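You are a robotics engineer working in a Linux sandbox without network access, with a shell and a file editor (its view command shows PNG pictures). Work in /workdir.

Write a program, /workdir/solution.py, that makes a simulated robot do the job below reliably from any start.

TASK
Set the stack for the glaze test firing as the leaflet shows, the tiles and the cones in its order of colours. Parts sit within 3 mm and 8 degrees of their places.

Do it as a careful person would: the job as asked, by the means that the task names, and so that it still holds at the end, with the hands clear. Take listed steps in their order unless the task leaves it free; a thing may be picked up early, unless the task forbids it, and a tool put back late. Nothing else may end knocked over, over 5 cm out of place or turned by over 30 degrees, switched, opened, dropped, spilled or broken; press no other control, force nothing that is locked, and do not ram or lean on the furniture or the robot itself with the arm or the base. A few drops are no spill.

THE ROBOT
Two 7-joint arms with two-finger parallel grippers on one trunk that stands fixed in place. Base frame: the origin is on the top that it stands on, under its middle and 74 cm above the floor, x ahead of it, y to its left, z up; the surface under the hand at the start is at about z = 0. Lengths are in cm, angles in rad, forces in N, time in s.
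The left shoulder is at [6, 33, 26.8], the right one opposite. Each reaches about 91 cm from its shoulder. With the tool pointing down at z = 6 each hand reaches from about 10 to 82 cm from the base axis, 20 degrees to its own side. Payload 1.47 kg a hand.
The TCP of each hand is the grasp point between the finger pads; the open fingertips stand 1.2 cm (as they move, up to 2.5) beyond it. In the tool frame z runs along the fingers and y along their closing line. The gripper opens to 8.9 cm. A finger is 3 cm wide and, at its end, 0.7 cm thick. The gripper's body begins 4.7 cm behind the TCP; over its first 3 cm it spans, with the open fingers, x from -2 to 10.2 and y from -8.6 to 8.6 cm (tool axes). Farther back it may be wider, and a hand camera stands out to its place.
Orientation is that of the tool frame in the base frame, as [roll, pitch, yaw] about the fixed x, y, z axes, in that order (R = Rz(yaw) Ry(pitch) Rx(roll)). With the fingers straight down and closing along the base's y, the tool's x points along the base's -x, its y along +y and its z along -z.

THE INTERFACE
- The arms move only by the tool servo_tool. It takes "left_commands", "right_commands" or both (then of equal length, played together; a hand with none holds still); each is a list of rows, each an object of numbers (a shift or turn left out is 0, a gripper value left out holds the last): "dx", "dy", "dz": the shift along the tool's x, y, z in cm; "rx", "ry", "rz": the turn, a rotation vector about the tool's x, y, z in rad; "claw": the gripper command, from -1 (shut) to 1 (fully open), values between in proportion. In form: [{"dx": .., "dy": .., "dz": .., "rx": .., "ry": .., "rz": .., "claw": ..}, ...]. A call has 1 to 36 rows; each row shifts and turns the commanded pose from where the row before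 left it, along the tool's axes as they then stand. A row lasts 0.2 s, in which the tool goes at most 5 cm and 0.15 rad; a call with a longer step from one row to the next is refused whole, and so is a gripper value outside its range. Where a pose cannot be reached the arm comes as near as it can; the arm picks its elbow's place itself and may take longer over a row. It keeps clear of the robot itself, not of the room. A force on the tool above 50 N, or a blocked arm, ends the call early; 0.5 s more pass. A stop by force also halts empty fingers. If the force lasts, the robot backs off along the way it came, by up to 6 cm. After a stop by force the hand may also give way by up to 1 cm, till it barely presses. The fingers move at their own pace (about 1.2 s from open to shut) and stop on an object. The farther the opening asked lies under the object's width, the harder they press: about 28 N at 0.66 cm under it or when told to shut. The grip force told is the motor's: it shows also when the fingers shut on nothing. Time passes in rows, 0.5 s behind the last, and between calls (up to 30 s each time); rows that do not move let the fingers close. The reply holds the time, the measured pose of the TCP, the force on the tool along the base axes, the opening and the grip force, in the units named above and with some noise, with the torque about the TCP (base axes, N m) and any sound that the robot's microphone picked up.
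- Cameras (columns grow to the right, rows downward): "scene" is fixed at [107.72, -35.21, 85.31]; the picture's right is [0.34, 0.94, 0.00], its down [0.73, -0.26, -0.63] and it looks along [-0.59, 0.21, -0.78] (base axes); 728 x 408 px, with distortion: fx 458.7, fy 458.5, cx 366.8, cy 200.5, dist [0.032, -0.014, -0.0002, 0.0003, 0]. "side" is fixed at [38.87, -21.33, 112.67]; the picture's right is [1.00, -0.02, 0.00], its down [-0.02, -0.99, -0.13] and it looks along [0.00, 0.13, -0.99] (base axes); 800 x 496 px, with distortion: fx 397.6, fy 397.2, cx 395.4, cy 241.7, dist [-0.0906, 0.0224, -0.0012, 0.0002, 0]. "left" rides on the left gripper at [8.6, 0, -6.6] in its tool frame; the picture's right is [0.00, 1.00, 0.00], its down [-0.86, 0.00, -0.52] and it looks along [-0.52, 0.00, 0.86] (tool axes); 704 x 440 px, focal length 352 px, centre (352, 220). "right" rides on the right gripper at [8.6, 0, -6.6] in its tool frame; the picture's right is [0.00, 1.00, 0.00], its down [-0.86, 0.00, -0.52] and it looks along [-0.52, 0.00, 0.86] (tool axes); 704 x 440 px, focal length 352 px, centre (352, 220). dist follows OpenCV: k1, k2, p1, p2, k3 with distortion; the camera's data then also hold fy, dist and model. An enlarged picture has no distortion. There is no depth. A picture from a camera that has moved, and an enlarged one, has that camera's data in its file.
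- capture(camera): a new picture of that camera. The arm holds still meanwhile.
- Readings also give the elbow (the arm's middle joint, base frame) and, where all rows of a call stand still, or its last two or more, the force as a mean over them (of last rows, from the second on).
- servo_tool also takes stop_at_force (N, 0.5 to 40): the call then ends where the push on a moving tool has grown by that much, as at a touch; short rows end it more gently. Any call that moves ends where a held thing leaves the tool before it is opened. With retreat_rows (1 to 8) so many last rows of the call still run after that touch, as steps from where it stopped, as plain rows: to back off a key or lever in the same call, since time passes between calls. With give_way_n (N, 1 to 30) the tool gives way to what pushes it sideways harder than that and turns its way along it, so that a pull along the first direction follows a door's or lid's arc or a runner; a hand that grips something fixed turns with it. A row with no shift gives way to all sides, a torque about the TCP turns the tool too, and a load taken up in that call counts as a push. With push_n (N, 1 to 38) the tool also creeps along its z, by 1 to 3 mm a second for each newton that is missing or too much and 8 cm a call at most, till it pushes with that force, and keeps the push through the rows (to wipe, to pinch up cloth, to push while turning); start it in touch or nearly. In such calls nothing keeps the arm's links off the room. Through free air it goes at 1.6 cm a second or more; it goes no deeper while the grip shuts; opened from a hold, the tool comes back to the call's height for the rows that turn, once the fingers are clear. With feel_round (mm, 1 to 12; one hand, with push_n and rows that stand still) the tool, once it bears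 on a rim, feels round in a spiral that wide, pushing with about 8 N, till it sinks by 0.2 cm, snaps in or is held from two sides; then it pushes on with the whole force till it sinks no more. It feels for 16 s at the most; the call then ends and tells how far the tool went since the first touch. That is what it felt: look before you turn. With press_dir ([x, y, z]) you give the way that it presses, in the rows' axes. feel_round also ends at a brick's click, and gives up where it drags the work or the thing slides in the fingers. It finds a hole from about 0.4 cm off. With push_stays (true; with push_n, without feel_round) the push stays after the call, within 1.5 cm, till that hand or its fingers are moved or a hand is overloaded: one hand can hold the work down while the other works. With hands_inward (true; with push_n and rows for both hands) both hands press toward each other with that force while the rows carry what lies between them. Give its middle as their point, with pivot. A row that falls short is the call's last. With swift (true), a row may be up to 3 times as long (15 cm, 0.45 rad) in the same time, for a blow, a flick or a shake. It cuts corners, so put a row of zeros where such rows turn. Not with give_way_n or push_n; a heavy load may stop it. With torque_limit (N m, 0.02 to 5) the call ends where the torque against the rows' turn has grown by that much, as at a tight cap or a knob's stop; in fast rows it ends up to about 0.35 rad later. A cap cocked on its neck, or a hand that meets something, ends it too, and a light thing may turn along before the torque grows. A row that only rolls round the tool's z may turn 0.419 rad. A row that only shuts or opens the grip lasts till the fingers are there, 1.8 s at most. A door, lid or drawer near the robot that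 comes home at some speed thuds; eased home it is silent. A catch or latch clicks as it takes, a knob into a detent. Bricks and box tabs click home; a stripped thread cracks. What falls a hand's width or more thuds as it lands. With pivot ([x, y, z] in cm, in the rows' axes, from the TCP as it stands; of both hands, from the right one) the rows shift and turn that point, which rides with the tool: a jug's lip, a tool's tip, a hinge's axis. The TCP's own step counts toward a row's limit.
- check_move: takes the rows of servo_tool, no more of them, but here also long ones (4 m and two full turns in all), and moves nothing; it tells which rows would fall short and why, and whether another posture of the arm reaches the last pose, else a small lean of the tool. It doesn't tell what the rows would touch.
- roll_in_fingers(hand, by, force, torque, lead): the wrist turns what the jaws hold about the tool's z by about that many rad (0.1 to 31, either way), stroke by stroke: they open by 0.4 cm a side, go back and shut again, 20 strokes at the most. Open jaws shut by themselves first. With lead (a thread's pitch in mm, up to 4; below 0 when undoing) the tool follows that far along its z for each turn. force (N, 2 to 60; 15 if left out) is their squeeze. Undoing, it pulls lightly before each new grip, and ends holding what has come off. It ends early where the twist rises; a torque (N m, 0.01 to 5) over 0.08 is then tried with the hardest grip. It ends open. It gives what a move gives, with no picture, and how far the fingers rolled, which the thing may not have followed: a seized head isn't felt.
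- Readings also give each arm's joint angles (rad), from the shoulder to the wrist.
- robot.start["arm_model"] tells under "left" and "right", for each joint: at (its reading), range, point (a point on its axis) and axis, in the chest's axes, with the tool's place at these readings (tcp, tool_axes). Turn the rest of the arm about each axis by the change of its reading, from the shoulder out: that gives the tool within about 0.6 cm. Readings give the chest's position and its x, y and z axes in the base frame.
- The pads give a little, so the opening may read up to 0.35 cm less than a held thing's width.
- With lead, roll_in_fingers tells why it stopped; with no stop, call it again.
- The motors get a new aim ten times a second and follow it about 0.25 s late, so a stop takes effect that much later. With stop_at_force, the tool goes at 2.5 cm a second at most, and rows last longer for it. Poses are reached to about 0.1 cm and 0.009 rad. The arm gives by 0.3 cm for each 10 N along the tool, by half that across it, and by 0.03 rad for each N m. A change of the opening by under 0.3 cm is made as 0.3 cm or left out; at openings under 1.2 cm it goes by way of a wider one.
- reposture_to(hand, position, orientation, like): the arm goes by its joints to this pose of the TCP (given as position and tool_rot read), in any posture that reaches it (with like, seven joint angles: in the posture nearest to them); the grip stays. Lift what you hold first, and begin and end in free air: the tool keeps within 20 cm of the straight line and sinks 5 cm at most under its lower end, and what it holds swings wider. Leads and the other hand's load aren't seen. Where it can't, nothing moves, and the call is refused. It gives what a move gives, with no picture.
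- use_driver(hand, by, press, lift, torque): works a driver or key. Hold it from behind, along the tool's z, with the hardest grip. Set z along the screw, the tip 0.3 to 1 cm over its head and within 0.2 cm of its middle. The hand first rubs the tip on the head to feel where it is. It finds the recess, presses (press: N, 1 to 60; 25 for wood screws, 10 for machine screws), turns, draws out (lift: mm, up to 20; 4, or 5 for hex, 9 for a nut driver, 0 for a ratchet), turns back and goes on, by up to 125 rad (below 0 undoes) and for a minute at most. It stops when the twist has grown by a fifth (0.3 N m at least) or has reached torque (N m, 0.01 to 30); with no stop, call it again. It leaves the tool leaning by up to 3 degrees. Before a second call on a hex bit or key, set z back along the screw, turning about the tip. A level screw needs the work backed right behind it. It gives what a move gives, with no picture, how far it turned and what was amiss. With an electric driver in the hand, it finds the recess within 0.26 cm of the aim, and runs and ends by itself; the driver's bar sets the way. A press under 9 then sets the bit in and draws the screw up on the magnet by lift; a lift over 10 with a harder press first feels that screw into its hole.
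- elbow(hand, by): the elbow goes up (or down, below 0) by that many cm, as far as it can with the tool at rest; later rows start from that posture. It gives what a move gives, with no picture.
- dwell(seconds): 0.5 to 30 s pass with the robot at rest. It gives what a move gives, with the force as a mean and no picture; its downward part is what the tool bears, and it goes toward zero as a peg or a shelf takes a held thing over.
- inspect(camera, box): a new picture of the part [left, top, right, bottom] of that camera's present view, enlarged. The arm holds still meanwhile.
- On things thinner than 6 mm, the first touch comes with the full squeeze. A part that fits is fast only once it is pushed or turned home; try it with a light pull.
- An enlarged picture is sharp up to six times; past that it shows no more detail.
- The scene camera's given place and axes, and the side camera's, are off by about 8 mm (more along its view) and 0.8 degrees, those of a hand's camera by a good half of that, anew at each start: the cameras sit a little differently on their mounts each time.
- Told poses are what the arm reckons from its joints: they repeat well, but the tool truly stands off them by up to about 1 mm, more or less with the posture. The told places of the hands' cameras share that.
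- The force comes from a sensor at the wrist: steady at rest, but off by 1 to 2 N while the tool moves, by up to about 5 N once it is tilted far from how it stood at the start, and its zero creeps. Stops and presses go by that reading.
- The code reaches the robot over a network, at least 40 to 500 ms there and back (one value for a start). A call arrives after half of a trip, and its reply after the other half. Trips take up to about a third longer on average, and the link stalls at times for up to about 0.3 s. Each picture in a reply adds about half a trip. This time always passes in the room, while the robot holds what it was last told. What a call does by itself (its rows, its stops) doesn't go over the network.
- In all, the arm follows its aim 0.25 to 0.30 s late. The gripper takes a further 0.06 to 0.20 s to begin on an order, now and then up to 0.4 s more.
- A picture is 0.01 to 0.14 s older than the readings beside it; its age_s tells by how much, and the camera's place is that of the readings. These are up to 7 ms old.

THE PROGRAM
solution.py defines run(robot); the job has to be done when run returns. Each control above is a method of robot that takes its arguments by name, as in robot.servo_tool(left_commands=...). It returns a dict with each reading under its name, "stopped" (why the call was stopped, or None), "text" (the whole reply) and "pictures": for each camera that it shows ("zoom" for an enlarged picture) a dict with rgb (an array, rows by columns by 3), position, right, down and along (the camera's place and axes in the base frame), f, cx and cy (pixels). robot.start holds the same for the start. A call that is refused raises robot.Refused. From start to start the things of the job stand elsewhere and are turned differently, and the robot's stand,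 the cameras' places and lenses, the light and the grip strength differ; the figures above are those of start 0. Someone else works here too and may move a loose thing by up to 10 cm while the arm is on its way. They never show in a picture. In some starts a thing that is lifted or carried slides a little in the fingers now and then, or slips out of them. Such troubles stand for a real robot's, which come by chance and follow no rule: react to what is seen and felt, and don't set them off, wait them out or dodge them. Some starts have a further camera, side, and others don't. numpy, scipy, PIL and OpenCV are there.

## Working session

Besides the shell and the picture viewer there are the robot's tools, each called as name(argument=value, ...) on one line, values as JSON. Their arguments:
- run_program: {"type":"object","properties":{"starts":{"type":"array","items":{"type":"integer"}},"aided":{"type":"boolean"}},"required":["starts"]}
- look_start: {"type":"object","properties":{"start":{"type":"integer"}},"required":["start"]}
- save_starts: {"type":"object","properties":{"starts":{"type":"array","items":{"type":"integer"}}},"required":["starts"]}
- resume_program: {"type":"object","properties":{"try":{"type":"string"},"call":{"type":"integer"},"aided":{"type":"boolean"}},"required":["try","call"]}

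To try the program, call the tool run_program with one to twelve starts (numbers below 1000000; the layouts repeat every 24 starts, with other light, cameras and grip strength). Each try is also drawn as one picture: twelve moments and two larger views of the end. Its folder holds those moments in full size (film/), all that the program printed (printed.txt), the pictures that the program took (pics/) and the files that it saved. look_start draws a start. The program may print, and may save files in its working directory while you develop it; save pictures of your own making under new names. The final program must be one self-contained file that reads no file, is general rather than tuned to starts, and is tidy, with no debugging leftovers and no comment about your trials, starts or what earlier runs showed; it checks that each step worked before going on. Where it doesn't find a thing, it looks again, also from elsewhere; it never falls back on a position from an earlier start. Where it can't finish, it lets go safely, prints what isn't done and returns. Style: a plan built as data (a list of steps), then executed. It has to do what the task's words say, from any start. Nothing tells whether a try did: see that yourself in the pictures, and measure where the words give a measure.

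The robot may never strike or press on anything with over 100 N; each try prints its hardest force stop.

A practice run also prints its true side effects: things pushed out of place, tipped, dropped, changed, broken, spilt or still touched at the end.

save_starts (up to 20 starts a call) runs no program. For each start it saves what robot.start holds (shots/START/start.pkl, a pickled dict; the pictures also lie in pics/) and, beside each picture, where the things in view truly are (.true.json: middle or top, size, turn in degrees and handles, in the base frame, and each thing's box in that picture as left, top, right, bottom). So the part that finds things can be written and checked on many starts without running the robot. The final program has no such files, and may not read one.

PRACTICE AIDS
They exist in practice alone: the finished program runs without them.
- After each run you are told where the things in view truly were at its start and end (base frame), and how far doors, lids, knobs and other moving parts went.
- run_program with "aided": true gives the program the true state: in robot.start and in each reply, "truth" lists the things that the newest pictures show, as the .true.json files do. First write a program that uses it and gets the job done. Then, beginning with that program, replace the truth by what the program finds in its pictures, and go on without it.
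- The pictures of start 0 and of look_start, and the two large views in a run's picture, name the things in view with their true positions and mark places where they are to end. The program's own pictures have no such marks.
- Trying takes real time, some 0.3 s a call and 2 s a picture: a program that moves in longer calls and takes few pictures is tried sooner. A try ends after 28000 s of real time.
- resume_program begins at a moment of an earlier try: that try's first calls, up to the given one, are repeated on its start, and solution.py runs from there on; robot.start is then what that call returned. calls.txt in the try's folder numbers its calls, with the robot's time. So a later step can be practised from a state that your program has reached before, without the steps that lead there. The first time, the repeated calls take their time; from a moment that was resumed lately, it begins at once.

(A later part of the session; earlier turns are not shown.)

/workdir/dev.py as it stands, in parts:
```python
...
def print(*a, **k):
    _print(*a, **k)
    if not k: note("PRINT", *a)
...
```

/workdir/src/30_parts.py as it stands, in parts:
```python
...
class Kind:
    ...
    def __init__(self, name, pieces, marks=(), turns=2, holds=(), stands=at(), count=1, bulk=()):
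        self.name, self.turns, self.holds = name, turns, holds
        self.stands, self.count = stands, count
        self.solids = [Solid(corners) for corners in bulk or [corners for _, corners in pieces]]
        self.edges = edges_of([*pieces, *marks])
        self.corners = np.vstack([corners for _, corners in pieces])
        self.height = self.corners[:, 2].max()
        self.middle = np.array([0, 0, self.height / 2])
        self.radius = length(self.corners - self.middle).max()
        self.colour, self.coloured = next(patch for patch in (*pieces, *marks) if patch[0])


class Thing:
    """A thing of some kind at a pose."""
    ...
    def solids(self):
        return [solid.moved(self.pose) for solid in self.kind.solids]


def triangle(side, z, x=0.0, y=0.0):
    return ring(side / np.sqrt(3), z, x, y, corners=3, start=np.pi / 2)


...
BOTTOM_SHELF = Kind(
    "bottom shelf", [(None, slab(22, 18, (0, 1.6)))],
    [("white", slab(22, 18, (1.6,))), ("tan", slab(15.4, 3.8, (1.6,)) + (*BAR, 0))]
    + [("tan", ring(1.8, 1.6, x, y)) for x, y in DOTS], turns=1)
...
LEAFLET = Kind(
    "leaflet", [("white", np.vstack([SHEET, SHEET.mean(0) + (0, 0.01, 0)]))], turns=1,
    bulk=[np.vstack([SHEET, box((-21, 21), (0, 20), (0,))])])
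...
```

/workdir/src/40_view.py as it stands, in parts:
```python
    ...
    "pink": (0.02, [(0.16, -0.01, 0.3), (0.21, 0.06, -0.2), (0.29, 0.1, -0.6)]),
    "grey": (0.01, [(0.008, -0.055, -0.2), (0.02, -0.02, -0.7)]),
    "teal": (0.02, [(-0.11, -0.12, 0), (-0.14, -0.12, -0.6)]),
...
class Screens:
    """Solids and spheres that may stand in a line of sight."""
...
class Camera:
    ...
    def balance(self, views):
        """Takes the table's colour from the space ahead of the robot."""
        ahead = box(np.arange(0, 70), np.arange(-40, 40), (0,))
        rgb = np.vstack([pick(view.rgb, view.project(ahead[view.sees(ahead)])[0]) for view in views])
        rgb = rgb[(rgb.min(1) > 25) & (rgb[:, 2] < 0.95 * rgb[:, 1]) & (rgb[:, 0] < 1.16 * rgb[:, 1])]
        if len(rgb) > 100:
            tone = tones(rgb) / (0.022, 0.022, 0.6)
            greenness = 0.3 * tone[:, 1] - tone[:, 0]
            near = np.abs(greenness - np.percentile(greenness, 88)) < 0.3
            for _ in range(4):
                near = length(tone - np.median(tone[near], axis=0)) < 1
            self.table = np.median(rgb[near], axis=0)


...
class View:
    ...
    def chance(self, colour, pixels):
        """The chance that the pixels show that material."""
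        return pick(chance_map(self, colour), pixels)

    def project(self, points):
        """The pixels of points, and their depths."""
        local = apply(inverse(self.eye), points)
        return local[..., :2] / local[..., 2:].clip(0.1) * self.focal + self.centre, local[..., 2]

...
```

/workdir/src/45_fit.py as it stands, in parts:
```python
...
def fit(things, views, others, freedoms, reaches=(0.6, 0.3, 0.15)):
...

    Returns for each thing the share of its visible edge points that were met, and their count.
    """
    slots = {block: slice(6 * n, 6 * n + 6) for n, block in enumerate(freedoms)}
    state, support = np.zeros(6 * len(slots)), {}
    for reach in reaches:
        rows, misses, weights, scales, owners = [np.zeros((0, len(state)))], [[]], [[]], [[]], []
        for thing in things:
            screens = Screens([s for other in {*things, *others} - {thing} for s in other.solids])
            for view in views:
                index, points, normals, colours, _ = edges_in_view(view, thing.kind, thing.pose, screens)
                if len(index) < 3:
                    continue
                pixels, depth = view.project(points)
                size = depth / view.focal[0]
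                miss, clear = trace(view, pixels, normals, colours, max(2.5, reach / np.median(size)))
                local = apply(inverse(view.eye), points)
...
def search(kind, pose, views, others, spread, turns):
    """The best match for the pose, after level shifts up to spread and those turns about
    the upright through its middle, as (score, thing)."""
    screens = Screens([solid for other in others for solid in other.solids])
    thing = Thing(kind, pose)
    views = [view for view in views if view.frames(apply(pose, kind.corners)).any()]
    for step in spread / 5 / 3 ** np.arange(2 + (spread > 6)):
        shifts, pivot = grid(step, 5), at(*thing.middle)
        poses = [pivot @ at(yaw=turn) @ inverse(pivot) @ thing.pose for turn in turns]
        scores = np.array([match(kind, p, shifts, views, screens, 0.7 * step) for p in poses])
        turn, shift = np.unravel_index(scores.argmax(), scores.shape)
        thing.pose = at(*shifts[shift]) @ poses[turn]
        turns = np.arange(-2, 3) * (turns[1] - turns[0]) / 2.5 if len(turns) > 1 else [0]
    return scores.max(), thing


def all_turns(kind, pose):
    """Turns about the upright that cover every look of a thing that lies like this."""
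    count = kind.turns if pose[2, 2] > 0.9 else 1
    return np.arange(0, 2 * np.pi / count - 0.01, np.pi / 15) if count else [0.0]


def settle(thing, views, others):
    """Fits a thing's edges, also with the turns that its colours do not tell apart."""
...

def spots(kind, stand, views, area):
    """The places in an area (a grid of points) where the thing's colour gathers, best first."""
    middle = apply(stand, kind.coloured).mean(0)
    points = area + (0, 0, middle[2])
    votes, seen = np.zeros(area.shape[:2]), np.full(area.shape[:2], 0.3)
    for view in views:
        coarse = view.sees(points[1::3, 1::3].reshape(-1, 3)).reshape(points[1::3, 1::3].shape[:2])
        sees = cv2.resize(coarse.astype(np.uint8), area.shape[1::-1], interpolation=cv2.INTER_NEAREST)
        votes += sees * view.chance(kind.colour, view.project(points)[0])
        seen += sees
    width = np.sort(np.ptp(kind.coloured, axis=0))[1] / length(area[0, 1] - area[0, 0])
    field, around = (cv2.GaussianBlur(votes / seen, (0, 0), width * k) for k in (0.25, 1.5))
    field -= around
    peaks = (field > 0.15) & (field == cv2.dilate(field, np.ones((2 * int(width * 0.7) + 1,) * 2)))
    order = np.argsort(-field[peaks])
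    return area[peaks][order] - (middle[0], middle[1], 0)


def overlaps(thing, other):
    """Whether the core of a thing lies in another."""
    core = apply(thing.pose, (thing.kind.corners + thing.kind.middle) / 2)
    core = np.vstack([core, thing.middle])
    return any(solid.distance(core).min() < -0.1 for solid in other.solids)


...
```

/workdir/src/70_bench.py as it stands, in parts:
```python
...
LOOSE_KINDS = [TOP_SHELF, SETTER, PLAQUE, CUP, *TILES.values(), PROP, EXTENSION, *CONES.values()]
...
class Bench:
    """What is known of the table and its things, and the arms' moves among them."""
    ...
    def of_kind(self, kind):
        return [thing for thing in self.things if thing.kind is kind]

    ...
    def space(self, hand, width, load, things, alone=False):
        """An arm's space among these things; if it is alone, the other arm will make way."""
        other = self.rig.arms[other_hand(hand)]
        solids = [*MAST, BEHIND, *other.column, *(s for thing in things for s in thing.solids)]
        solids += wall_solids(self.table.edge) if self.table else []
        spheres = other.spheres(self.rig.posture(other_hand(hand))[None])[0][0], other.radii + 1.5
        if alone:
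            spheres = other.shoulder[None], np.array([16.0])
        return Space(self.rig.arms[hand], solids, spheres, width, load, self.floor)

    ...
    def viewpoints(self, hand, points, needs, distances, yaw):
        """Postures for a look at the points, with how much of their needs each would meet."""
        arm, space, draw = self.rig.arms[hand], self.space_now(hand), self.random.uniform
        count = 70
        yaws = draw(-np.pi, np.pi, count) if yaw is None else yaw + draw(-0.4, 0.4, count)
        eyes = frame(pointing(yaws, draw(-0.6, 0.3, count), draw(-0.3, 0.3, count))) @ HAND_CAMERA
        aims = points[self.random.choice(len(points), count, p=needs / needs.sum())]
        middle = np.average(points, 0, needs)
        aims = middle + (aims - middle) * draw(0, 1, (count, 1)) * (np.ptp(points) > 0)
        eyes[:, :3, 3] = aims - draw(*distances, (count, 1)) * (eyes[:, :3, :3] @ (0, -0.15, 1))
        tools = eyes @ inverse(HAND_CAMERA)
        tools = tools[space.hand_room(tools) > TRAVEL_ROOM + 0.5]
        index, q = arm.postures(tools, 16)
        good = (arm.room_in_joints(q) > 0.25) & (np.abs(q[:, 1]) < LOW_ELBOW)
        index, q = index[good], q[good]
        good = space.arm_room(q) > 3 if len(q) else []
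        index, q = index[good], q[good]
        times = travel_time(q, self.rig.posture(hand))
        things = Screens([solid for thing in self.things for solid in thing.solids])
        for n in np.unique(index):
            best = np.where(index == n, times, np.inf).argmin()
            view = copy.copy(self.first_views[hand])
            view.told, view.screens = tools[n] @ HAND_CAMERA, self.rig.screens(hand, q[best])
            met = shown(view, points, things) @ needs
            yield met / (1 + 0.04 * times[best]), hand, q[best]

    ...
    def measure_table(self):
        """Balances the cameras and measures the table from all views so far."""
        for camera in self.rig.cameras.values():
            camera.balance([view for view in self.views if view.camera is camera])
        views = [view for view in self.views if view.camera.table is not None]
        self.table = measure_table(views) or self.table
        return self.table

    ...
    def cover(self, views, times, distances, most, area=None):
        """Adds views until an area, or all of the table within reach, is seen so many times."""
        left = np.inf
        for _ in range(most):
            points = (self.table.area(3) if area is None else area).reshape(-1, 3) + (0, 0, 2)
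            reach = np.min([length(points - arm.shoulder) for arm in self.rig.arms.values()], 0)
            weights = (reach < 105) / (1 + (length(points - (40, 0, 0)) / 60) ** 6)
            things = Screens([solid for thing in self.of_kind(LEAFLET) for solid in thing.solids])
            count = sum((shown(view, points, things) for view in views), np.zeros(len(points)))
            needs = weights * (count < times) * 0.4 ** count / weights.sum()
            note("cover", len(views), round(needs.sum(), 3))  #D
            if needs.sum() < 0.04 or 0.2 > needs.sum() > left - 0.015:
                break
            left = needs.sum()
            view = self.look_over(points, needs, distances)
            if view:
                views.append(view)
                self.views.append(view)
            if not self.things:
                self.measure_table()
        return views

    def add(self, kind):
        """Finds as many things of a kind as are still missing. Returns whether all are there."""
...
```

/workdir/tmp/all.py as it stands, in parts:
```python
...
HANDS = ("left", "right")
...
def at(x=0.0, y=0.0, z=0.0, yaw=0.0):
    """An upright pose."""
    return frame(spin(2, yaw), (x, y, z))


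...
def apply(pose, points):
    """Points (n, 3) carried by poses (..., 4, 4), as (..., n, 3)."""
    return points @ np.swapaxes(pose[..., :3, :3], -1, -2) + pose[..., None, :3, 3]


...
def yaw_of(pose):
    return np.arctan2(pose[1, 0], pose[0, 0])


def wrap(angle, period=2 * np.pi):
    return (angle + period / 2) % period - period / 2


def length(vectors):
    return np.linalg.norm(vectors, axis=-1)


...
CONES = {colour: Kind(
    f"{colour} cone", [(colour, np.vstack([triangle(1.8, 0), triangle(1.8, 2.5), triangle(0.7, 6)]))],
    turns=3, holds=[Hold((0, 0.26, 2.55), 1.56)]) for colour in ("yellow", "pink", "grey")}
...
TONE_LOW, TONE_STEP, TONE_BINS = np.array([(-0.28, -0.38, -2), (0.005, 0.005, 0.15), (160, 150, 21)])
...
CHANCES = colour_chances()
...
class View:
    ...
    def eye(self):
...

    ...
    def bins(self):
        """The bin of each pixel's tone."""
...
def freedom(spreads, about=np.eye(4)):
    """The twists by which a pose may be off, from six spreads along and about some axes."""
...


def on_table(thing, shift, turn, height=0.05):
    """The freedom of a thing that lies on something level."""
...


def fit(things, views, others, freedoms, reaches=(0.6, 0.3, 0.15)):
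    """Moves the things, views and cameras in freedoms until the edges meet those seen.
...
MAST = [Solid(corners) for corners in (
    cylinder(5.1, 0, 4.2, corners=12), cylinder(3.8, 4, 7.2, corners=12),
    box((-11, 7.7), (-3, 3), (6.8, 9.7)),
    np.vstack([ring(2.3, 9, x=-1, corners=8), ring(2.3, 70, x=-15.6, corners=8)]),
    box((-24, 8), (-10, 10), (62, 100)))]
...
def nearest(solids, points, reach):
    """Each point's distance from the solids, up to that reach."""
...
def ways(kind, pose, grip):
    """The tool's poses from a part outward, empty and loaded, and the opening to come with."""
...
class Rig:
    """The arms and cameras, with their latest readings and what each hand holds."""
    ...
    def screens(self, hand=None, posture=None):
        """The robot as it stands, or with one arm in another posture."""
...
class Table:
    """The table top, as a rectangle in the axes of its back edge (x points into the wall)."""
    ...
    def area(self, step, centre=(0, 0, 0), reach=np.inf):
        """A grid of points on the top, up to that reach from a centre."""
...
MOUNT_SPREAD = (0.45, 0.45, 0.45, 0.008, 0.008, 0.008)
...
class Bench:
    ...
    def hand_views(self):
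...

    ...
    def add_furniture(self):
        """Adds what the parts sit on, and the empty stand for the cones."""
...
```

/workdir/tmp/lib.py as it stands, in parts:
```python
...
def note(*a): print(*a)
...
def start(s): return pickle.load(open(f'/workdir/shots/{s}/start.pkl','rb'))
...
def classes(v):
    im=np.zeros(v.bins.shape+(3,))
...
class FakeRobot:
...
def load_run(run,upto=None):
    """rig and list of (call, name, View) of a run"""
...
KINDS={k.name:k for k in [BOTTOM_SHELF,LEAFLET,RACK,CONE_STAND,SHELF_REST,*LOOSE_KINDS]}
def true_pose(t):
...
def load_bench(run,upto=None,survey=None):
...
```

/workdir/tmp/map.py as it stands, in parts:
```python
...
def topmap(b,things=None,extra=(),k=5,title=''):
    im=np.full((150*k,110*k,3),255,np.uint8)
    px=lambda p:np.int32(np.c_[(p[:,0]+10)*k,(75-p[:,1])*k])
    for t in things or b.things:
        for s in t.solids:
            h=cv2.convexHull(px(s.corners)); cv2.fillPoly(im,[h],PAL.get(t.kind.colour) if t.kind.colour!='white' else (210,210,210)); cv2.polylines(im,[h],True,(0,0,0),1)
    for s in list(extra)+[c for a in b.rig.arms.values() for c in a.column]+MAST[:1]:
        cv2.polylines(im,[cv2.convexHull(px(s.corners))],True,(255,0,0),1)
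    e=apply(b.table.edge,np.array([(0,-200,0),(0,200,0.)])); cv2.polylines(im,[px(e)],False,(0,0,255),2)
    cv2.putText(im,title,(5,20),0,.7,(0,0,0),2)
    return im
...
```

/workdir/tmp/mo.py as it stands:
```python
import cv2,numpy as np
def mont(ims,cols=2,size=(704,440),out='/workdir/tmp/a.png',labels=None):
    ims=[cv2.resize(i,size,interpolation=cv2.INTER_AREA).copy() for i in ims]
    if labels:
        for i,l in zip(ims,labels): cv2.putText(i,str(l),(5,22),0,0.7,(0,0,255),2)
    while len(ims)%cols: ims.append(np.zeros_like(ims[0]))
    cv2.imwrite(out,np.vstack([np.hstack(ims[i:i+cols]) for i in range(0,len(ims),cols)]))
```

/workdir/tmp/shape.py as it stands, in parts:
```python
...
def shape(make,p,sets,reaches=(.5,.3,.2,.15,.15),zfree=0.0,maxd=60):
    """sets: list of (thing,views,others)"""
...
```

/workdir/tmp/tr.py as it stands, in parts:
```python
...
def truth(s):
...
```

```bash
cd /workdir && python - <<'E'
import re
p='src/40_view.py'; s=open(p).read()
s=s.replace("rgb = rgb[(rgb.min(1) > 25) & (rgb[:, 2] < 0.95 * rgb[:, 1]) & (rgb[:, 0] < 1.16 * rgb[:, 1])]","rgb = rgb[(rgb.min(1) > 25) & (rgb[:, 2] < 1.05 * rgb[:, 1])]")
open(p,'w').write(s)
p='src/30_parts.py'; s=open(p).read()
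s=s.replace("self.colour, self.coloured = next(patch for patch in (*pieces, *marks) if patch[0])","self.patches = [(colour, corners) for colour, corners in (*pieces, *marks) if colour]")
open(p,'w').write(s)
p='src/45_fit.py'; s=open(p).read()
a=s.index('def spots('); b=s.index('def overlaps(')
s=s[:a]+'''def chart(colour, views, area):
    """How much the views agree that each point of a grid has that colour."""
    votes, seen = np.zeros(area.shape[:2]), np.full(area.shape[:2], 0.3)
    coarse = area[1::3, 1::3]
    for view in views:
        sees = np.uint8(view.sees(coarse.reshape(-1, 3)).reshape(coarse.shape[:2]))
        sees = cv2.resize(sees, area.shape[1::-1], interpolation=cv2.INTER_NEAREST)
        votes += sees * view.chance(colour, view.project(area)[0])
        seen += sees
    return votes / seen


def spots(kind, stand, turns, views, area):
    """The places in an area (a grid of points) where a thing's colours gather, best first."""
    steps = np.array([area[1, 0] - area[0, 0], area[0, 1] - area[0, 0]])[:, :2]
    half = int((length(apply(stand, kind.corners)[:, :2]).max() + 2.5) / length(steps[0]))
    cells = np.moveaxis(np.mgrid[-half:half + 1, -half:half + 1], 0, -1) @ steps
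    fields, charts = np.zeros((len(turns), *area.shape[:2])), {}
    for colour, corners in kind.patches:
        corners = apply(stand, corners)
        key = colour, corners[:, 2].mean().round(1)
        if key not in charts:
            charts[key] = chart(colour, views, area + (0, 0, key[1]))
        for field, turn in zip(fields, turns):
            sides = ConvexHull(apply(at(yaw=turn), corners)[:, :2]).equations
            outside = (cells @ sides[:, :2].T + sides[:, 2]).max(-1)
            inner, outer = outside < 0.2, (outside > 0.5) & (outside < 2.5)
            stencil = inner / inner.sum() - outer / outer.sum()
            field += cv2.filter2D(charts[key], -1, stencil, borderType=cv2.BORDER_CONSTANT)
    field = fields.max(0) / len(kind.patches)
    peaks = (field > 0.12) & (field == cv2.dilate(field, np.ones((7, 7))))
    return area[peaks][np.argsort(-field[peaks])]


'''+s[b:]
a=s.index('def overlaps(')
s=s[:a]+'''def overlaps(thing, solids):
    """Whether the core of a thing lies in any of the solids."""
    core = apply(thing.pose, (thing.kind.corners + thing.kind.middle) / 2)
    return nearest(solids, np.vstack([core, thing.middle]), 1).min() < -0.1


def solids_of(things):
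    return [solid for thing in things for solid in thing.solids]


def find(kind, stands, views, others, area, count=1, turns=None):
    """The best matches in the area for things of a kind that lie in one of these ways."""
    matches = []
    larger = MAST + solids_of(other for other in others if other.kind.radius >= kind.radius)
    for stand in stands:
        angles = turns or all_turns(kind, stand)
        poses = [at(*place) @ stand for place in spots(kind, stand, angles, views, area)]
        poses = [pose for pose in poses if not overlaps(Thing(kind, pose), larger)]
        matches += [search(kind, pose, views, others, max(1.5, 0.3 * kind.radius), angles)
                    for pose in poses[:count + 3]]
    found = []
    for score, thing in sorted(matches, key=lambda pair: -pair[0])[:count + 3]:
        if score > 0.25:
            support = settle(thing, views, others)
            if support.share > 0.3 and not overlaps(thing, MAST + solids_of(others)):
                found.append((score + support.share, thing))
    best = []
    note("   ", kind.name, [(*t.pose[:2, 3].round(), round(s, 2)) for s, t in found])  #D
    for score, thing in sorted(found, key=lambda pair: -pair[0]):
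        if len(best) < count and not overlaps(thing, solids_of(best)):
            thing.score = score  #D
            best.append(thing)
    return best
'''
s=s.replace("Screens([s for other in {*things, *others} - {thing} for s in other.solids])","Screens(solids_of({*things, *others} - {thing}))")
s=s.replace("Screens([solid for other in others for solid in other.solids])","Screens(solids_of(others))")
s=s.replace('''def solids_of(things):
    return [solid for thing in things for solid in thing.solids]


''','')
open(p,'w').write(s)
p='src/30_parts.py'; s=open(p).read()
s=s.replace('''def triangle(side''','''def solids_of(things):
    return [solid for thing in things for solid in thing.solids]


def triangle(side''')
open(p,'w').write(s)
p='src/70_bench.py'; s=open(p).read()
s=s.replace("*(s for thing in things for s in thing.solids)]","*solids_of(things)]")
s=s.replace("Screens([solid for thing in self.things for solid in thing.solids])","Screens(solids_of(self.things))")
s=s.replace("Screens([solid for thing in self.of_kind(LEAFLET) for solid in thing.solids])","Screens(solids_of(self.of_kind(LEAFLET)))")
open(p,'w').write(s)
E
sed -i 's/t.kind.colour!=/t.kind.patches[0][0]!=/; s/PAL.get(t.kind.colour)/PAL.get(t.kind.patches[0][0])/' tmp/map.py
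cat > tmp/t27.py <<'E'
from lib import *
import lib,re
lib.note=lambda *a: LOG.append(a)
def errs(things,s):
    err=[]
    for t in truth(s%24):
        k,P=true_pose(t);c=[x.pose for x in things if x.kind is k]
        if not c: err.append((99,k.name,0));continue
        e=min(length((p@at(yaw=a)@at(y=.26*(k.turns==3)))[:2,3]-P[:2,3]) for p in c for a in (0,2.094,4.189))
        ya=0 if not k.turns else abs(np.degrees(wrap(yaw_of(c[0])-yaw_of(P),2*np.pi/k.turns)))
        err.append((round(e,2),k.name,round(ya,1)))
    return err
for run in sys.argv[1:]:
    LOG=[];s=int(run.split('start')[1]);t0=time.time()
    L=open(f'/workdir/runs/{run}/log.txt').read()
    n=int(re.search(r'\[(\d+) [^\]]*\] add leaflet',L)[1])
    rig,vs=load_run(run,n); b=Bench(rig); b.views=[v for _,_,v in vs]; b.measure_table()
    b.add(LEAFLET);b.add(BOTTOM_SHELF)
    out=[(t.kind.name[:4],round(t.score,2)) for t in b.things]+[e for e in errs(b.things,s) if e[1]=='bottom shelf']
    if 'calibrated' in L:
        b=load_bench(run); b.things=b.things[:2]
        for k in LOOSE_KINDS: b.add(k)
        e=errs(b.things,s); out+=[len(b.things),sorted(e)[-2:],max(x[2] for x in e),sorted((round(t.score,2),t.kind.name) for t in b.things[2:])[:2]]
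        fa=[(sorted(x[2] for x in l[2])[::-1][KINDS[l[1]].count],l[1]) for l in LOG if l[0]=='   ' and len(l[2])>KINDS[l[1]].count]
        out+=['false',sorted(fa)[-2:]]
    print(s,*out,round(time.time()-t0),flush=True)
E
(python tmp/t27.py 009_start{0,1,2,3,4,5,6,7,8,10,11} > tmp/o1.txt 2>&1 & python tmp/t27.py 010_start{9,12,13,14,15,16,17,18,19,20,21,23} > tmp/o2.txt 2>&1; wait); cat tmp/o1.txt tmp/o2.txt | tr -d "'" | cut -c1-250
```

```text
0 (leaf, 1.34) (bott, 1.48) (0.01, bottom shelf, 0.2) 18 [(0.08, extension, 0), (0.08, prop, 0)] 0.8 [(1.24, red tile), (1.33, prop)] false [(0.92, grey cone), (0.98, setter)] 11
1 (leaf, 1.04) (bott, 1.2) (0.3, bottom shelf, 0.4) 18 [(0.08, yellow cone, 0.6), (0.13, extension, 0)] 0.8 [(1.18, red tile), (1.24, grey cone)] false [(0.87, grey cone), (1.04, leaflet)] 13
2 (leaf, 1.54) (bott, 1.45) (0.17, bottom shelf, 0.5) 18 [(0.08, prop, 0), (0.08, setter, 0.0)] 0.9 [(1.32, grey cone), (1.33, red tile)] false [(1.04, grey cone), (1.52, leaflet)] 12
3 (leaf, 1.05) (bott, 1.21) (0.46, bottom shelf, 0.5) 18 [(0.18, prop, 0), (0.19, setter, 0.4)] 1.7 [(1.17, red tile), (1.28, pink cone)] false [(0.98, grey cone), (1.05, leaflet)] 13
4 (leaf, 1.25) (bott, 0.93) (0.36, bottom shelf, 0.2) 18 [(0.11, green tile, 0.1), (0.11, setter, 0.0)] 2.3 [(1.12, red tile), (1.25, grey cone)] false [(1.08, leaflet)] 15
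5 (leaf, 1.15) (bott, 1.08) (0.48, bottom shelf, 0.2) 18 [(0.17, prop, 0), (19.89, grey cone, 33.5)] 33.5 [(1.07, red tile), (1.27, extension)] false [(1.13, leaflet), (1.22, grey cone)] 12
6 (leaf, 1.09) (bott, 0.94) (0.36, bottom shelf, 0.2) 18 [(0.12, prop, 0), (0.13, red tile, 1.6)] 1.6 [(1.13, red tile), (1.32, prop)] false [(0.75, setter), (1.09, leaflet)] 11
7 (leaf, 0.87) (bott, 0.96) (0.77, bottom shelf, 0.4) 18 [(0.12, extension, 0), (0.15, prop, 0)] 0.7 [(1.14, red tile), (1.31, prop)] false [(0.86, leaflet)] 13
8 (leaf, 0.96) (bott, 0.8) (0.43, bottom shelf, 0.5) 18 [(0.15, pink cone, 1.8), (0.17, yellow cone, 0.5)] 1.8 [(1.21, red tile), (1.31, prop)] false [(0.91, leaflet)] 14
10 (leaf, 1.06) (bott, 1.02) (0.2, bottom shelf, 0.4) 18 [(0.15, pink cone, 1.0), (0.16, extension, 0)] 1.1 [(1.17, prop), (1.19, red tile)] false [] 15
11 (leaf, 1.15) (bott, 1.0) (0.6, bottom shelf, 0.4) 18 [(0.09, yellow cone, 0.4), (0.11, grey cone, 0.1)] 0.8 [(1.08, red tile), (1.29, blue tile)] false [(0.73, grey cone), (1.13, leaflet)] 15
9 (leaf, 1.23) (bott, 1.37) (0.32, bottom shelf, 0.5) 18 [(0.08, yellow cone, 0.7), (0.1, top shelf, 0.0)] 0.7 [(1.32, prop), (1.32, red tile)] false [(0.97, setter), (1.22, leaflet)] 13
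12 (leaf, 1.36) (bott, 0.99) (0.54, bottom shelf, 2.6) 18 [(0.16, prop, 0), (0.19, extension, 0)] 3.4 [(1.23, red tile), (1.28, yellow cone)] false [(0.9, grey cone), (1.33, leaflet)] 14
13 (leaf, 1.21) (bott, 1.14) (0.08, bottom shelf, 0.1) 18 [(0.09, top shelf, 0.3), (0.12, extension, 0)] 0.9 [(1.24, red tile), (1.39, extension)] false [(1.21, leaflet)] 18
14 (leaf, 0.96) (bott, 0.88) (1.06, bottom shelf, 0.2) 18 [(0.15, extension, 0), (0.16, setter, 0.2)] 1.6 [(1.16, red tile), (1.34, blue tile)] false [(0.83, setter), (0.96, leaflet)] 21
15 (leaf, 1.17) (bott, 1.16) (0.66, bottom shelf, 0.3) 4
16 (leaf, 1.0) (bott, 0.82) (0.65, bottom shelf, 0.5) 18 [(0.14, prop, 0), (0.16, prop, 0)] 2.6 [(1.24, grey cone), (1.31, red tile)] false [(0.98, leaflet), (1.47, setter)] 19
17 (leaf, 0.98) (bott, 0.92) (0.67, bottom shelf, 0.7) 3
18 (leaf, 1.03) (bott, 1.03) (0.44, bottom shelf, 0.1) 18 [(0.06, top shelf, 0.3), (0.07, bottom shelf, 0.4)] 1.4 [(1.32, red tile), (1.36, prop)] false [(0.71, grey cone), (1.02, leaflet)] 17
19 (leaf, 0.97) (bott, 1.04) (0.18, bottom shelf, 0.2) 17 [(0.15, prop, 0), (99, grey cone, 0)] 2.1 [(1.23, red tile), (1.27, prop)] false [(0.67, setter), (1.11, pink cone)] 12
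20 (leaf, 1.18) (bott, 1.37) (0.35, bottom shelf, 0.3) 18 [(0.08, extension, 0), (0.1, extension, 0)] 3.4 [(1.14, red tile), (1.36, blue tile)] false [(1.18, leaflet)] 12
21 (leaf, 1.37) (bott, 1.52) (0.2, bottom shelf, 0.1) 18 [(0.1, plaque, 0.4), (0.1, top shelf, 0.1)] 1.0 [(1.11, red tile), (1.33, extension)] false [(1.36, leaflet)] 15
23 (leaf, 0.89) (bott, 1.05) (0.46, bottom shelf, 0.4) 18 [(0.1, yellow cone, 0.1), (93.25, grey cone, 40.6)] 40.6 [(0.92, grey cone), (1.2, red tile)] false [(0.64, bottom shelf), (0.87, leaflet)] 14
```

```bash
cd /workdir && cat > tmp/t28.py <<'E'
from lib import *
ims=[];labels=[]
def crop(v,P,r=45):
    u=v.project(P[None])[0][0].astype(int)
    out=[]
    for im in (v.rgb[...,::-1],classes(v)):
        im=cv2.copyMakeBorder(im,r,r,r,r,0); out.append(im[u[1]:u[1]+2*r,u[0]:u[0]+2*r])
    return out
for run in ('009_start5','010_start19','010_start23'):
    b=load_bench(run); s=int(run.split('start')[1]); K=CONES['grey']
    b.things=[t for t in b.things if t.kind in (LEAFLET,BOTTOM_SHELF) or t.kind in LOOSE_KINDS[:-1]]
    P=[true_pose(t)[1] for t in truth(s) if 'grey' in t['name']][0]
    print(P[:2,3], spots(K,K.stands,all_turns(K,K.stands),b.hand_views(),b.table.area(.5))[:8,:2].round().tolist())
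    b.add(K)
    for Q in [P]+[t.pose for t in b.of_kind(K)]:
        m=Q[:3,3]+(0,0,3); V=sorted([v for v in b.hand_views() if v.sees(m[None])[0]],key=lambda v:length(v.eye[:3,3]-m))
        print(len(V)); c=[x for v in V[:5] for x in crop(v,m)]; c+=[c[0]*0]*(10-len(c)); ims+=c
mont(ims,10,(150,150))
E
python tmp/t28.py
```

```text
[ 20.9 -48.6] [[-6.0, -1.0], [22.0, -48.0], [4.0, 4.0], [4.0, -38.0], [1.0, -5.0], [8.0, -28.0], [12.0, 36.0], [2.0, 30.0]]
    grey cone [(4.0, -38.0, 1.34), (21.0, -49.0, 1.22)]
add grey cone [(3.69, -38.21, 0.0, 85.5, 1.34)]
3
2
[ 68.8 -12.8] [[4.0, 3.0], [6.0, -0.0], [12.0, 31.0], [4.0, -3.0], [10.0, -28.0], [10.0, 27.0], [69.0, -13.0], [4.0, -27.0]]
    grey cone []
add grey cone []
8
[ 42.3 -55.7] [[5.0, -1.0], [2.0, 29.0], [-2.0, -4.0], [4.0, -4.0], [10.0, 27.0], [11.0, 29.0], [13.0, -32.0], [43.0, -57.0]]
    grey cone [(2.0, 29.0, 0.92)]
add grey cone [(2.15, 28.74, -0.0, -170.4, 0.92)]
5
3
```

View /workdir/tmp/a.png

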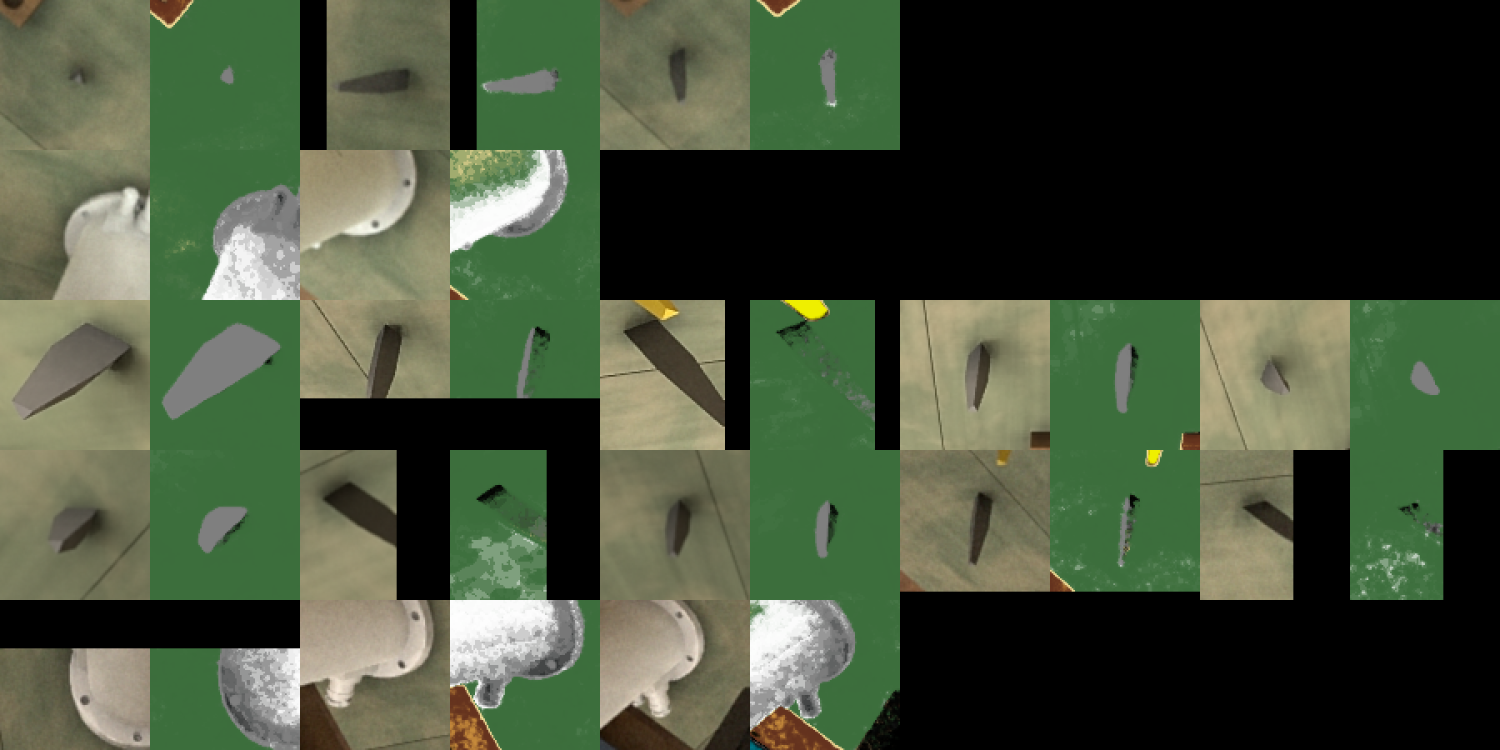

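```bash
cd /workdir && cat > tmp/t29.py <<'E'
from lib import *
K=CONES['grey'];allt=[]
for run in ['009_start%d'%i for i in (0,1,2,3,5,7,8,10)]+['010_start%d'%i for i in (9,13,14,16,19,21,23)]:
    b=load_bench(run); s=int(run.split('start')[1])
    P=[true_pose(t)[1] for t in truth(s) if 'grey' in t['name']][0]; th=Thing(K,P@at(y=-.26)); settle(th,b.hand_views(),[])
    tri=triangle(1.8,1.5); pts=np.array([(tri[i]+tri[i-1])/2 for i in range(3)]); W=apply(th.pose,pts); N=(pts*(1,1,0))@th.pose[:3,:3].T/0.52
    for v in b.hand_views():
        r=v.eye[:3,3]-W; ok=v.sees(W,Screens(solids_of(b.things[:18][:1])))&(np.sum(r*N,1)/length(r)**2*352*1.8>5)
        for u in v.project(W[ok])[0]:
            bn=v.bins[int(u[1]+.5),int(u[0]+.5)]; allt.append((*((np.array(np.unravel_index(bn,TONE_BINS.astype(int)))+.5)*TONE_STEP+TONE_LOW),CHANCES['grey'][bn]))
A=np.array(allt)
for lo in np.arange(-1.7,0.4,.3):
    a=A[(A[:,2]>=lo)&(A[:,2]<lo+.3)]
    if len(a): print(round(lo+.15,2),len(a),np.median(a,0),np.percentile(a[:,0],[10,90]),np.percentile(a[:,1],[10,90]))
E
python tmp/t29.py
```

```text
-1.25 1 [ 0.042  0.052 -1.175  0.001] [0.042 0.042] [0.052 0.052]
-0.95 33 [ 0.022  0.008 -0.875  0.174] [0.013 0.032] [-0.012  0.023]
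-0.65 15 [ 0.012 -0.018 -0.725  0.963] [0.008 0.027] [-0.04   0.011]
-0.35 20 [ 0.008 -0.052 -0.275  0.999] [0.003 0.013] [-0.057 -0.047]
-0.05 3 [ 0.003 -0.052 -0.125  0.999] [0.003 0.003] [-0.056 -0.052]
0.55 1 [ 0.022 -0.023  0.475  0.   ] [0.022 0.022] [-0.023 -0.023]
```

```bash
cd /workdir && python - <<'E'
p='src/40_view.py'; s=open(p).read()
s=s.replace('[(0.008, -0.055, -0.2), (0.02, -0.02, -0.7)]','[(0.008, -0.055, -0.2), (0.015, -0.02, -0.7), (0.028, 0.01, -0.95)]')
open(p,'w').write(s)
p='src/45_fit.py'; s=open(p).read()
s=s.replace('''    larger = MAST + solids_of(other for other in others if other.kind.radius >= kind.radius)
''','''    larger = solids_of(other for other in others if other.kind.radius >= kind.radius)
''')
s=s.replace('''        poses = [at(*place) @ stand for place in spots(kind, stand, angles, views, area)]
''','''        places = spots(kind, stand, angles, views, area)
        off_the_robot = nearest(views[0].screens.solids, places + (0, 0, 0.5), 2) > 0.8
        poses = [at(*place) @ stand for place in places[off_the_robot]]
''')
s=s.replace("overlaps(thing, MAST + solids_of(others))","overlaps(thing, solids_of(others))")
open(p,'w').write(s)
E
(python tmp/t27.py 009_start{0,2,3,5} > tmp/o1.txt 2>&1 & python tmp/t27.py 010_start{12,16,19,23} > tmp/o2.txt 2>&1; wait); cat tmp/o1.txt tmp/o2.txt | tr -d "'" | cut -c1-250
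```

```text
0 (leaf, 1.34) (bott, 1.48) (0.01, bottom shelf, 0.2) 18 [(0.08, extension, 0), (0.08, prop, 0)] 0.8 [(1.24, red tile), (1.32, prop)] false [(0.85, leaflet), (0.98, setter)] 13
2 (leaf, 1.54) (bott, 1.45) (0.17, bottom shelf, 0.5) 18 [(0.08, prop, 0), (0.08, setter, 0.0)] 0.9 [(1.33, red tile), (1.45, yellow cone)] false [(1.02, setter), (1.52, leaflet)] 15
3 (leaf, 1.05) (bott, 1.21) (0.46, bottom shelf, 0.5) 18 [(0.18, prop, 0), (0.19, setter, 0.4)] 1.7 [(1.17, red tile), (1.28, pink cone)] false [(1.05, leaflet)] 14
5 (leaf, 1.15) (bott, 1.08) (0.48, bottom shelf, 0.2) 18 [(0.15, red tile, 0.6), (0.17, prop, 0)] 1.4 [(1.07, red tile), (1.27, extension)] false [(0.62, setter), (1.13, leaflet)] 13
12 (leaf, 1.36) (bott, 0.99) (0.54, bottom shelf, 2.6) 18 [(0.16, prop, 0), (0.19, extension, 0)] 3.4 [(1.23, red tile), (1.28, yellow cone)] false [(0.91, grey cone), (1.33, leaflet)] 16
16 (leaf, 1.0) (bott, 0.82) (0.65, bottom shelf, 0.5) 18 [(0.14, prop, 0), (0.16, prop, 0)] 2.6 [(1.31, red tile), (1.41, prop)] false [(1.2, grey cone), (1.47, setter)] 21
19 (leaf, 0.97) (bott, 1.03) (0.18, bottom shelf, 0.2) 18 [(0.13, extension, 0), (0.16, prop, 0)] 2.1 [(1.23, red tile), (1.26, prop)] false [(0.8, grey cone), (1.11, pink cone)] 13
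23 (leaf, 0.9) (bott, 1.05) (0.46, bottom shelf, 0.4) 18 [(0.1, pink cone, 0.4), (0.1, yellow cone, 0.1)] 0.5 [(1.2, red tile), (1.28, grey cone)] false [(0.87, leaflet), (1.19, grey cone)] 13
```

```bash
cd /workdir && mkdir -p tmp/lay && cat > tmp/mk.py <<'E'
from lib import *
import lib
lib.note=lambda *a: None
for run in sys.argv[1:]:
    s=int(run.split('start')[1]); L=open(f'/workdir/runs/{run}/log.txt').read()
    if 'calibrated' in L: b=load_bench(run); b.things=b.things[:2]
    else:
        rig,vs=load_run(run); b=Bench(rig); b.views=[v for _,_,v in vs]; b.measure_table(); b.add(LEAFLET);b.add(BOTTOM_SHELF)
        sh=b.things[1]; fr={rig.cameras[h]:freedom(MOUNT_SPREAD) for h in HANDS}; fr[sh]=on_table(sh,3,.3,0); fit([sh],b.hand_views(),b.things,fr,(1.5,1.2,.8,.5,.3))
    for k in LOOSE_KINDS: b.add(k)
    b.add_furniture()
    print(s,len(b.things),[round(t.pose[2,3]-t.kind.stands[2,3],2) for t in b.things])
    pickle.dump(dict(things=[(t.kind.name,t.pose) for t in b.things],table=(b.table.edge,b.table.low,b.table.high),readings={k:v for k,v in b.rig.readings.items() if k!='pictures'}),open(f'tmp/lay/{s}.pkl','wb'))
E
cat >> tmp/lib.py <<'E'
def layout(s):
    S=pickle.load(open(f'/workdir/tmp/lay/{s}.pkl','rb')); rig=Rig(FakeRobot(start(s))); b=Bench(rig); rig.readings.update(S['readings'])
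    b.things=[Thing(KINDS[n],p) for n,p in S['things']]; b.table=Table(*S['table']); b.floor=0.
    return b
E
(python tmp/mk.py 009_start{0,1,2,3,4,5,6,7,8,10,11} > tmp/o1.txt 2>&1 & python tmp/mk.py 010_start{9,12,13,14,15,16,17,18,19,20,21,23} > tmp/o2.txt 2>&1; wait); cat tmp/o1.txt tmp/o2.txt | tr -d "'," | cut -c1-150
```

```text
0 21 [0.09 0.03 0.03 0.03 0.02 0.08 0.05 0.03 0.05 0.01 -0.01 0.02 0.01 0.02 0.02 0.03 0.04 0.01 0.12 0.03 0.01]
1 21 [0.22 0.17 0.21 0.14 0.16 0.16 0.11 0.16 0.12 0.11 0.08 0.08 0.12 0.13 0.08 0.06 0.11 0.04 0.21 0.21 -0.2]
2 21 [0.15 0.04 0.07 0.02 0.06 0.05 0.06 0.04 0.04 0.01 0.01 -0.01 0.02 0.02 0.04 0.05 0.04 0.05 0.12 0.07 0.07]
3 21 [0.12 0.03 0.07 -0.01 0.05 0.07 0.07 0.09 0.06 0.01 0.01 -0.01 -0.0 -0.01 0.04 0.08 0.04 0.06 0.1 0.07 0.03]
4 21 [-0.1 -0.27 -0.27 -0.26 -0.27 -0.13 -0.04 -0.15 -0.07 -0.25 -0.21 -0.11 -0.14 -0.27 -0.16 -0.03 -0.13 -0.04 -0.12 -0.27 -0.1]
5 21 [0.16 0.13 0.14 0.12 0.16 0.18 0.09 0.12 0.12 0.09 0.05 0.06 0.1 0.14 0.06 0.09 0.19 0.03 0.16 0.14 -0.24]
6 21 [0.22 0.13 0.16 0.1 0.15 0.01 0.03 0.12 0.11 0.07 0.09 0.09 0.06 0.06 0.07 0.12 0.18 0.05 0.17 0.16 0.05]
7 21 [0.05 0.06 0.02 0.04 0.0 0.14 0.07 0.1 0.08 0.03 0.04 0.03 0.06 0.02 0.05 0.1 0.12 0.1 0.14 0.02 -0.1]
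8 21 [0.03 -0.06 -0.07 -0.06 -0.06 -0.0 -0.03 -0.03 -0.03 -0.06 -0.05 -0.06 -0.05 -0.01 -0.04 0.03 -0.02 0.0 0.03 -0.07 -0.01]
10 21 [0.23 0.16 0.17 0.17 0.16 0.23 0.13 0.15 0.16 0.12 0.1 0.09 0.12 0.11 0.1 0.19 0.12 0.03 0.23 0.17 -0.19]
11 21 [0.16 0.13 0.14 0.11 0.16 0.1 0.11 0.12 0.12 0.12 0.09 0.07 0.11 0.1 0.11 0.12 0.06 0.03 0.19 0.14 -0.1]
9 21 [0.03 -0.02 -0.01 -0.03 0.0 0.02 -0.04 -0.01 -0.02 0.02 -0.02 0.01 -0.03 -0.02 -0.03 0.04 0.06 0.03 0.04 -0.01 0.02]
12 21 [0.1 0.05 0.04 0.08 0.09 0.14 0.05 0.07 0.09 0.02 -0.02 0.04 0.05 0.07 0.04 0.03 0.07 0.11 0.12 0.04 -0.37]
13 21 [-0.08 -0.12 -0.1 -0.12 -0.08 -0.06 -0.05 -0.09 -0.04 -0.14 -0.12 -0.08 -0.11 -0.12 -0.08 -0.01 -0.01 -0.02 -0.03 -0.1 -0.52]
14 21 [0.09 0.05 0.08 0.04 0.06 0.03 0.08 0.08 0.08 0.01 0.01 0.03 0.03 0.02 -0.0 0.08 0.12 0.1 0.12 0.08 0.11]
15 21 [0.05 0.33 0.29 0.24 0.26 0.28 0.19 0.21 0.2 0.22 0.17 0.2 0.22 0.21 0.13 0.07 0.15 0.05 0.29 0.29 -0.09]
16 21 [0.05 -0.03 -0.03 -0.06 -0.02 0.03 -0.03 -0.03 -0.03 -0.06 -0.06 -0.02 -0.04 -0.05 -0.04 0.03 0.03 0.03 0.03 -0.03 -0.01]
17 21 [0.02 0.02 -0.05 0.01 0.04 0.03 0.0 -0.01 -0.01 0.01 -0.0 -0.0 -0.01 -0.01 -0.01 -0.0 0.02 0.01 0.03 -0.05 -0.02]
18 21 [-0.0 0.05 0.01 -0.03 0.01 0.02 -0.02 0.01 -0.01 -0.02 -0.01 -0.01 -0.02 0.0 -0.0 0.06 0.05 0.07 0.07 0.01 0.04]
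19 21 [-0.12 -0.22 -0.23 -0.16 -0.2 -0.16 0.0 -0.2 -0.15 -0.17 -0.05 -0.03 0.0 -0.2 -0.0 -0.11 -0.08 -0.08 -0.13 -0.23 -0.12]
20 21 [0.05 -0.03 -0.01 -0.05 -0.01 -0.01 -0.0 -0.01 -0.0 -0.05 -0.0 -0.06 -0.04 -0.02 -0.03 -0.0 0.07 0.01 0.03 -0.01 0.01]
21 21 [0.03 -0.01 -0.01 -0.0 0.03 0.04 -0.03 -0.01 -0.01 -0.02 -0.0 0.04 -0.01 -0.02 -0.0 0.07 0.07 0.01 0.03 -0.01 0.04]
23 21 [0.1 0.03 0.06 0.01 0.05 0.03 -0.01 0.04 0.02 -0.01 0.01 0.02 0.01 0.03 0.01 0.07 0.1 0.04 0.09 0.06 0.06]
```

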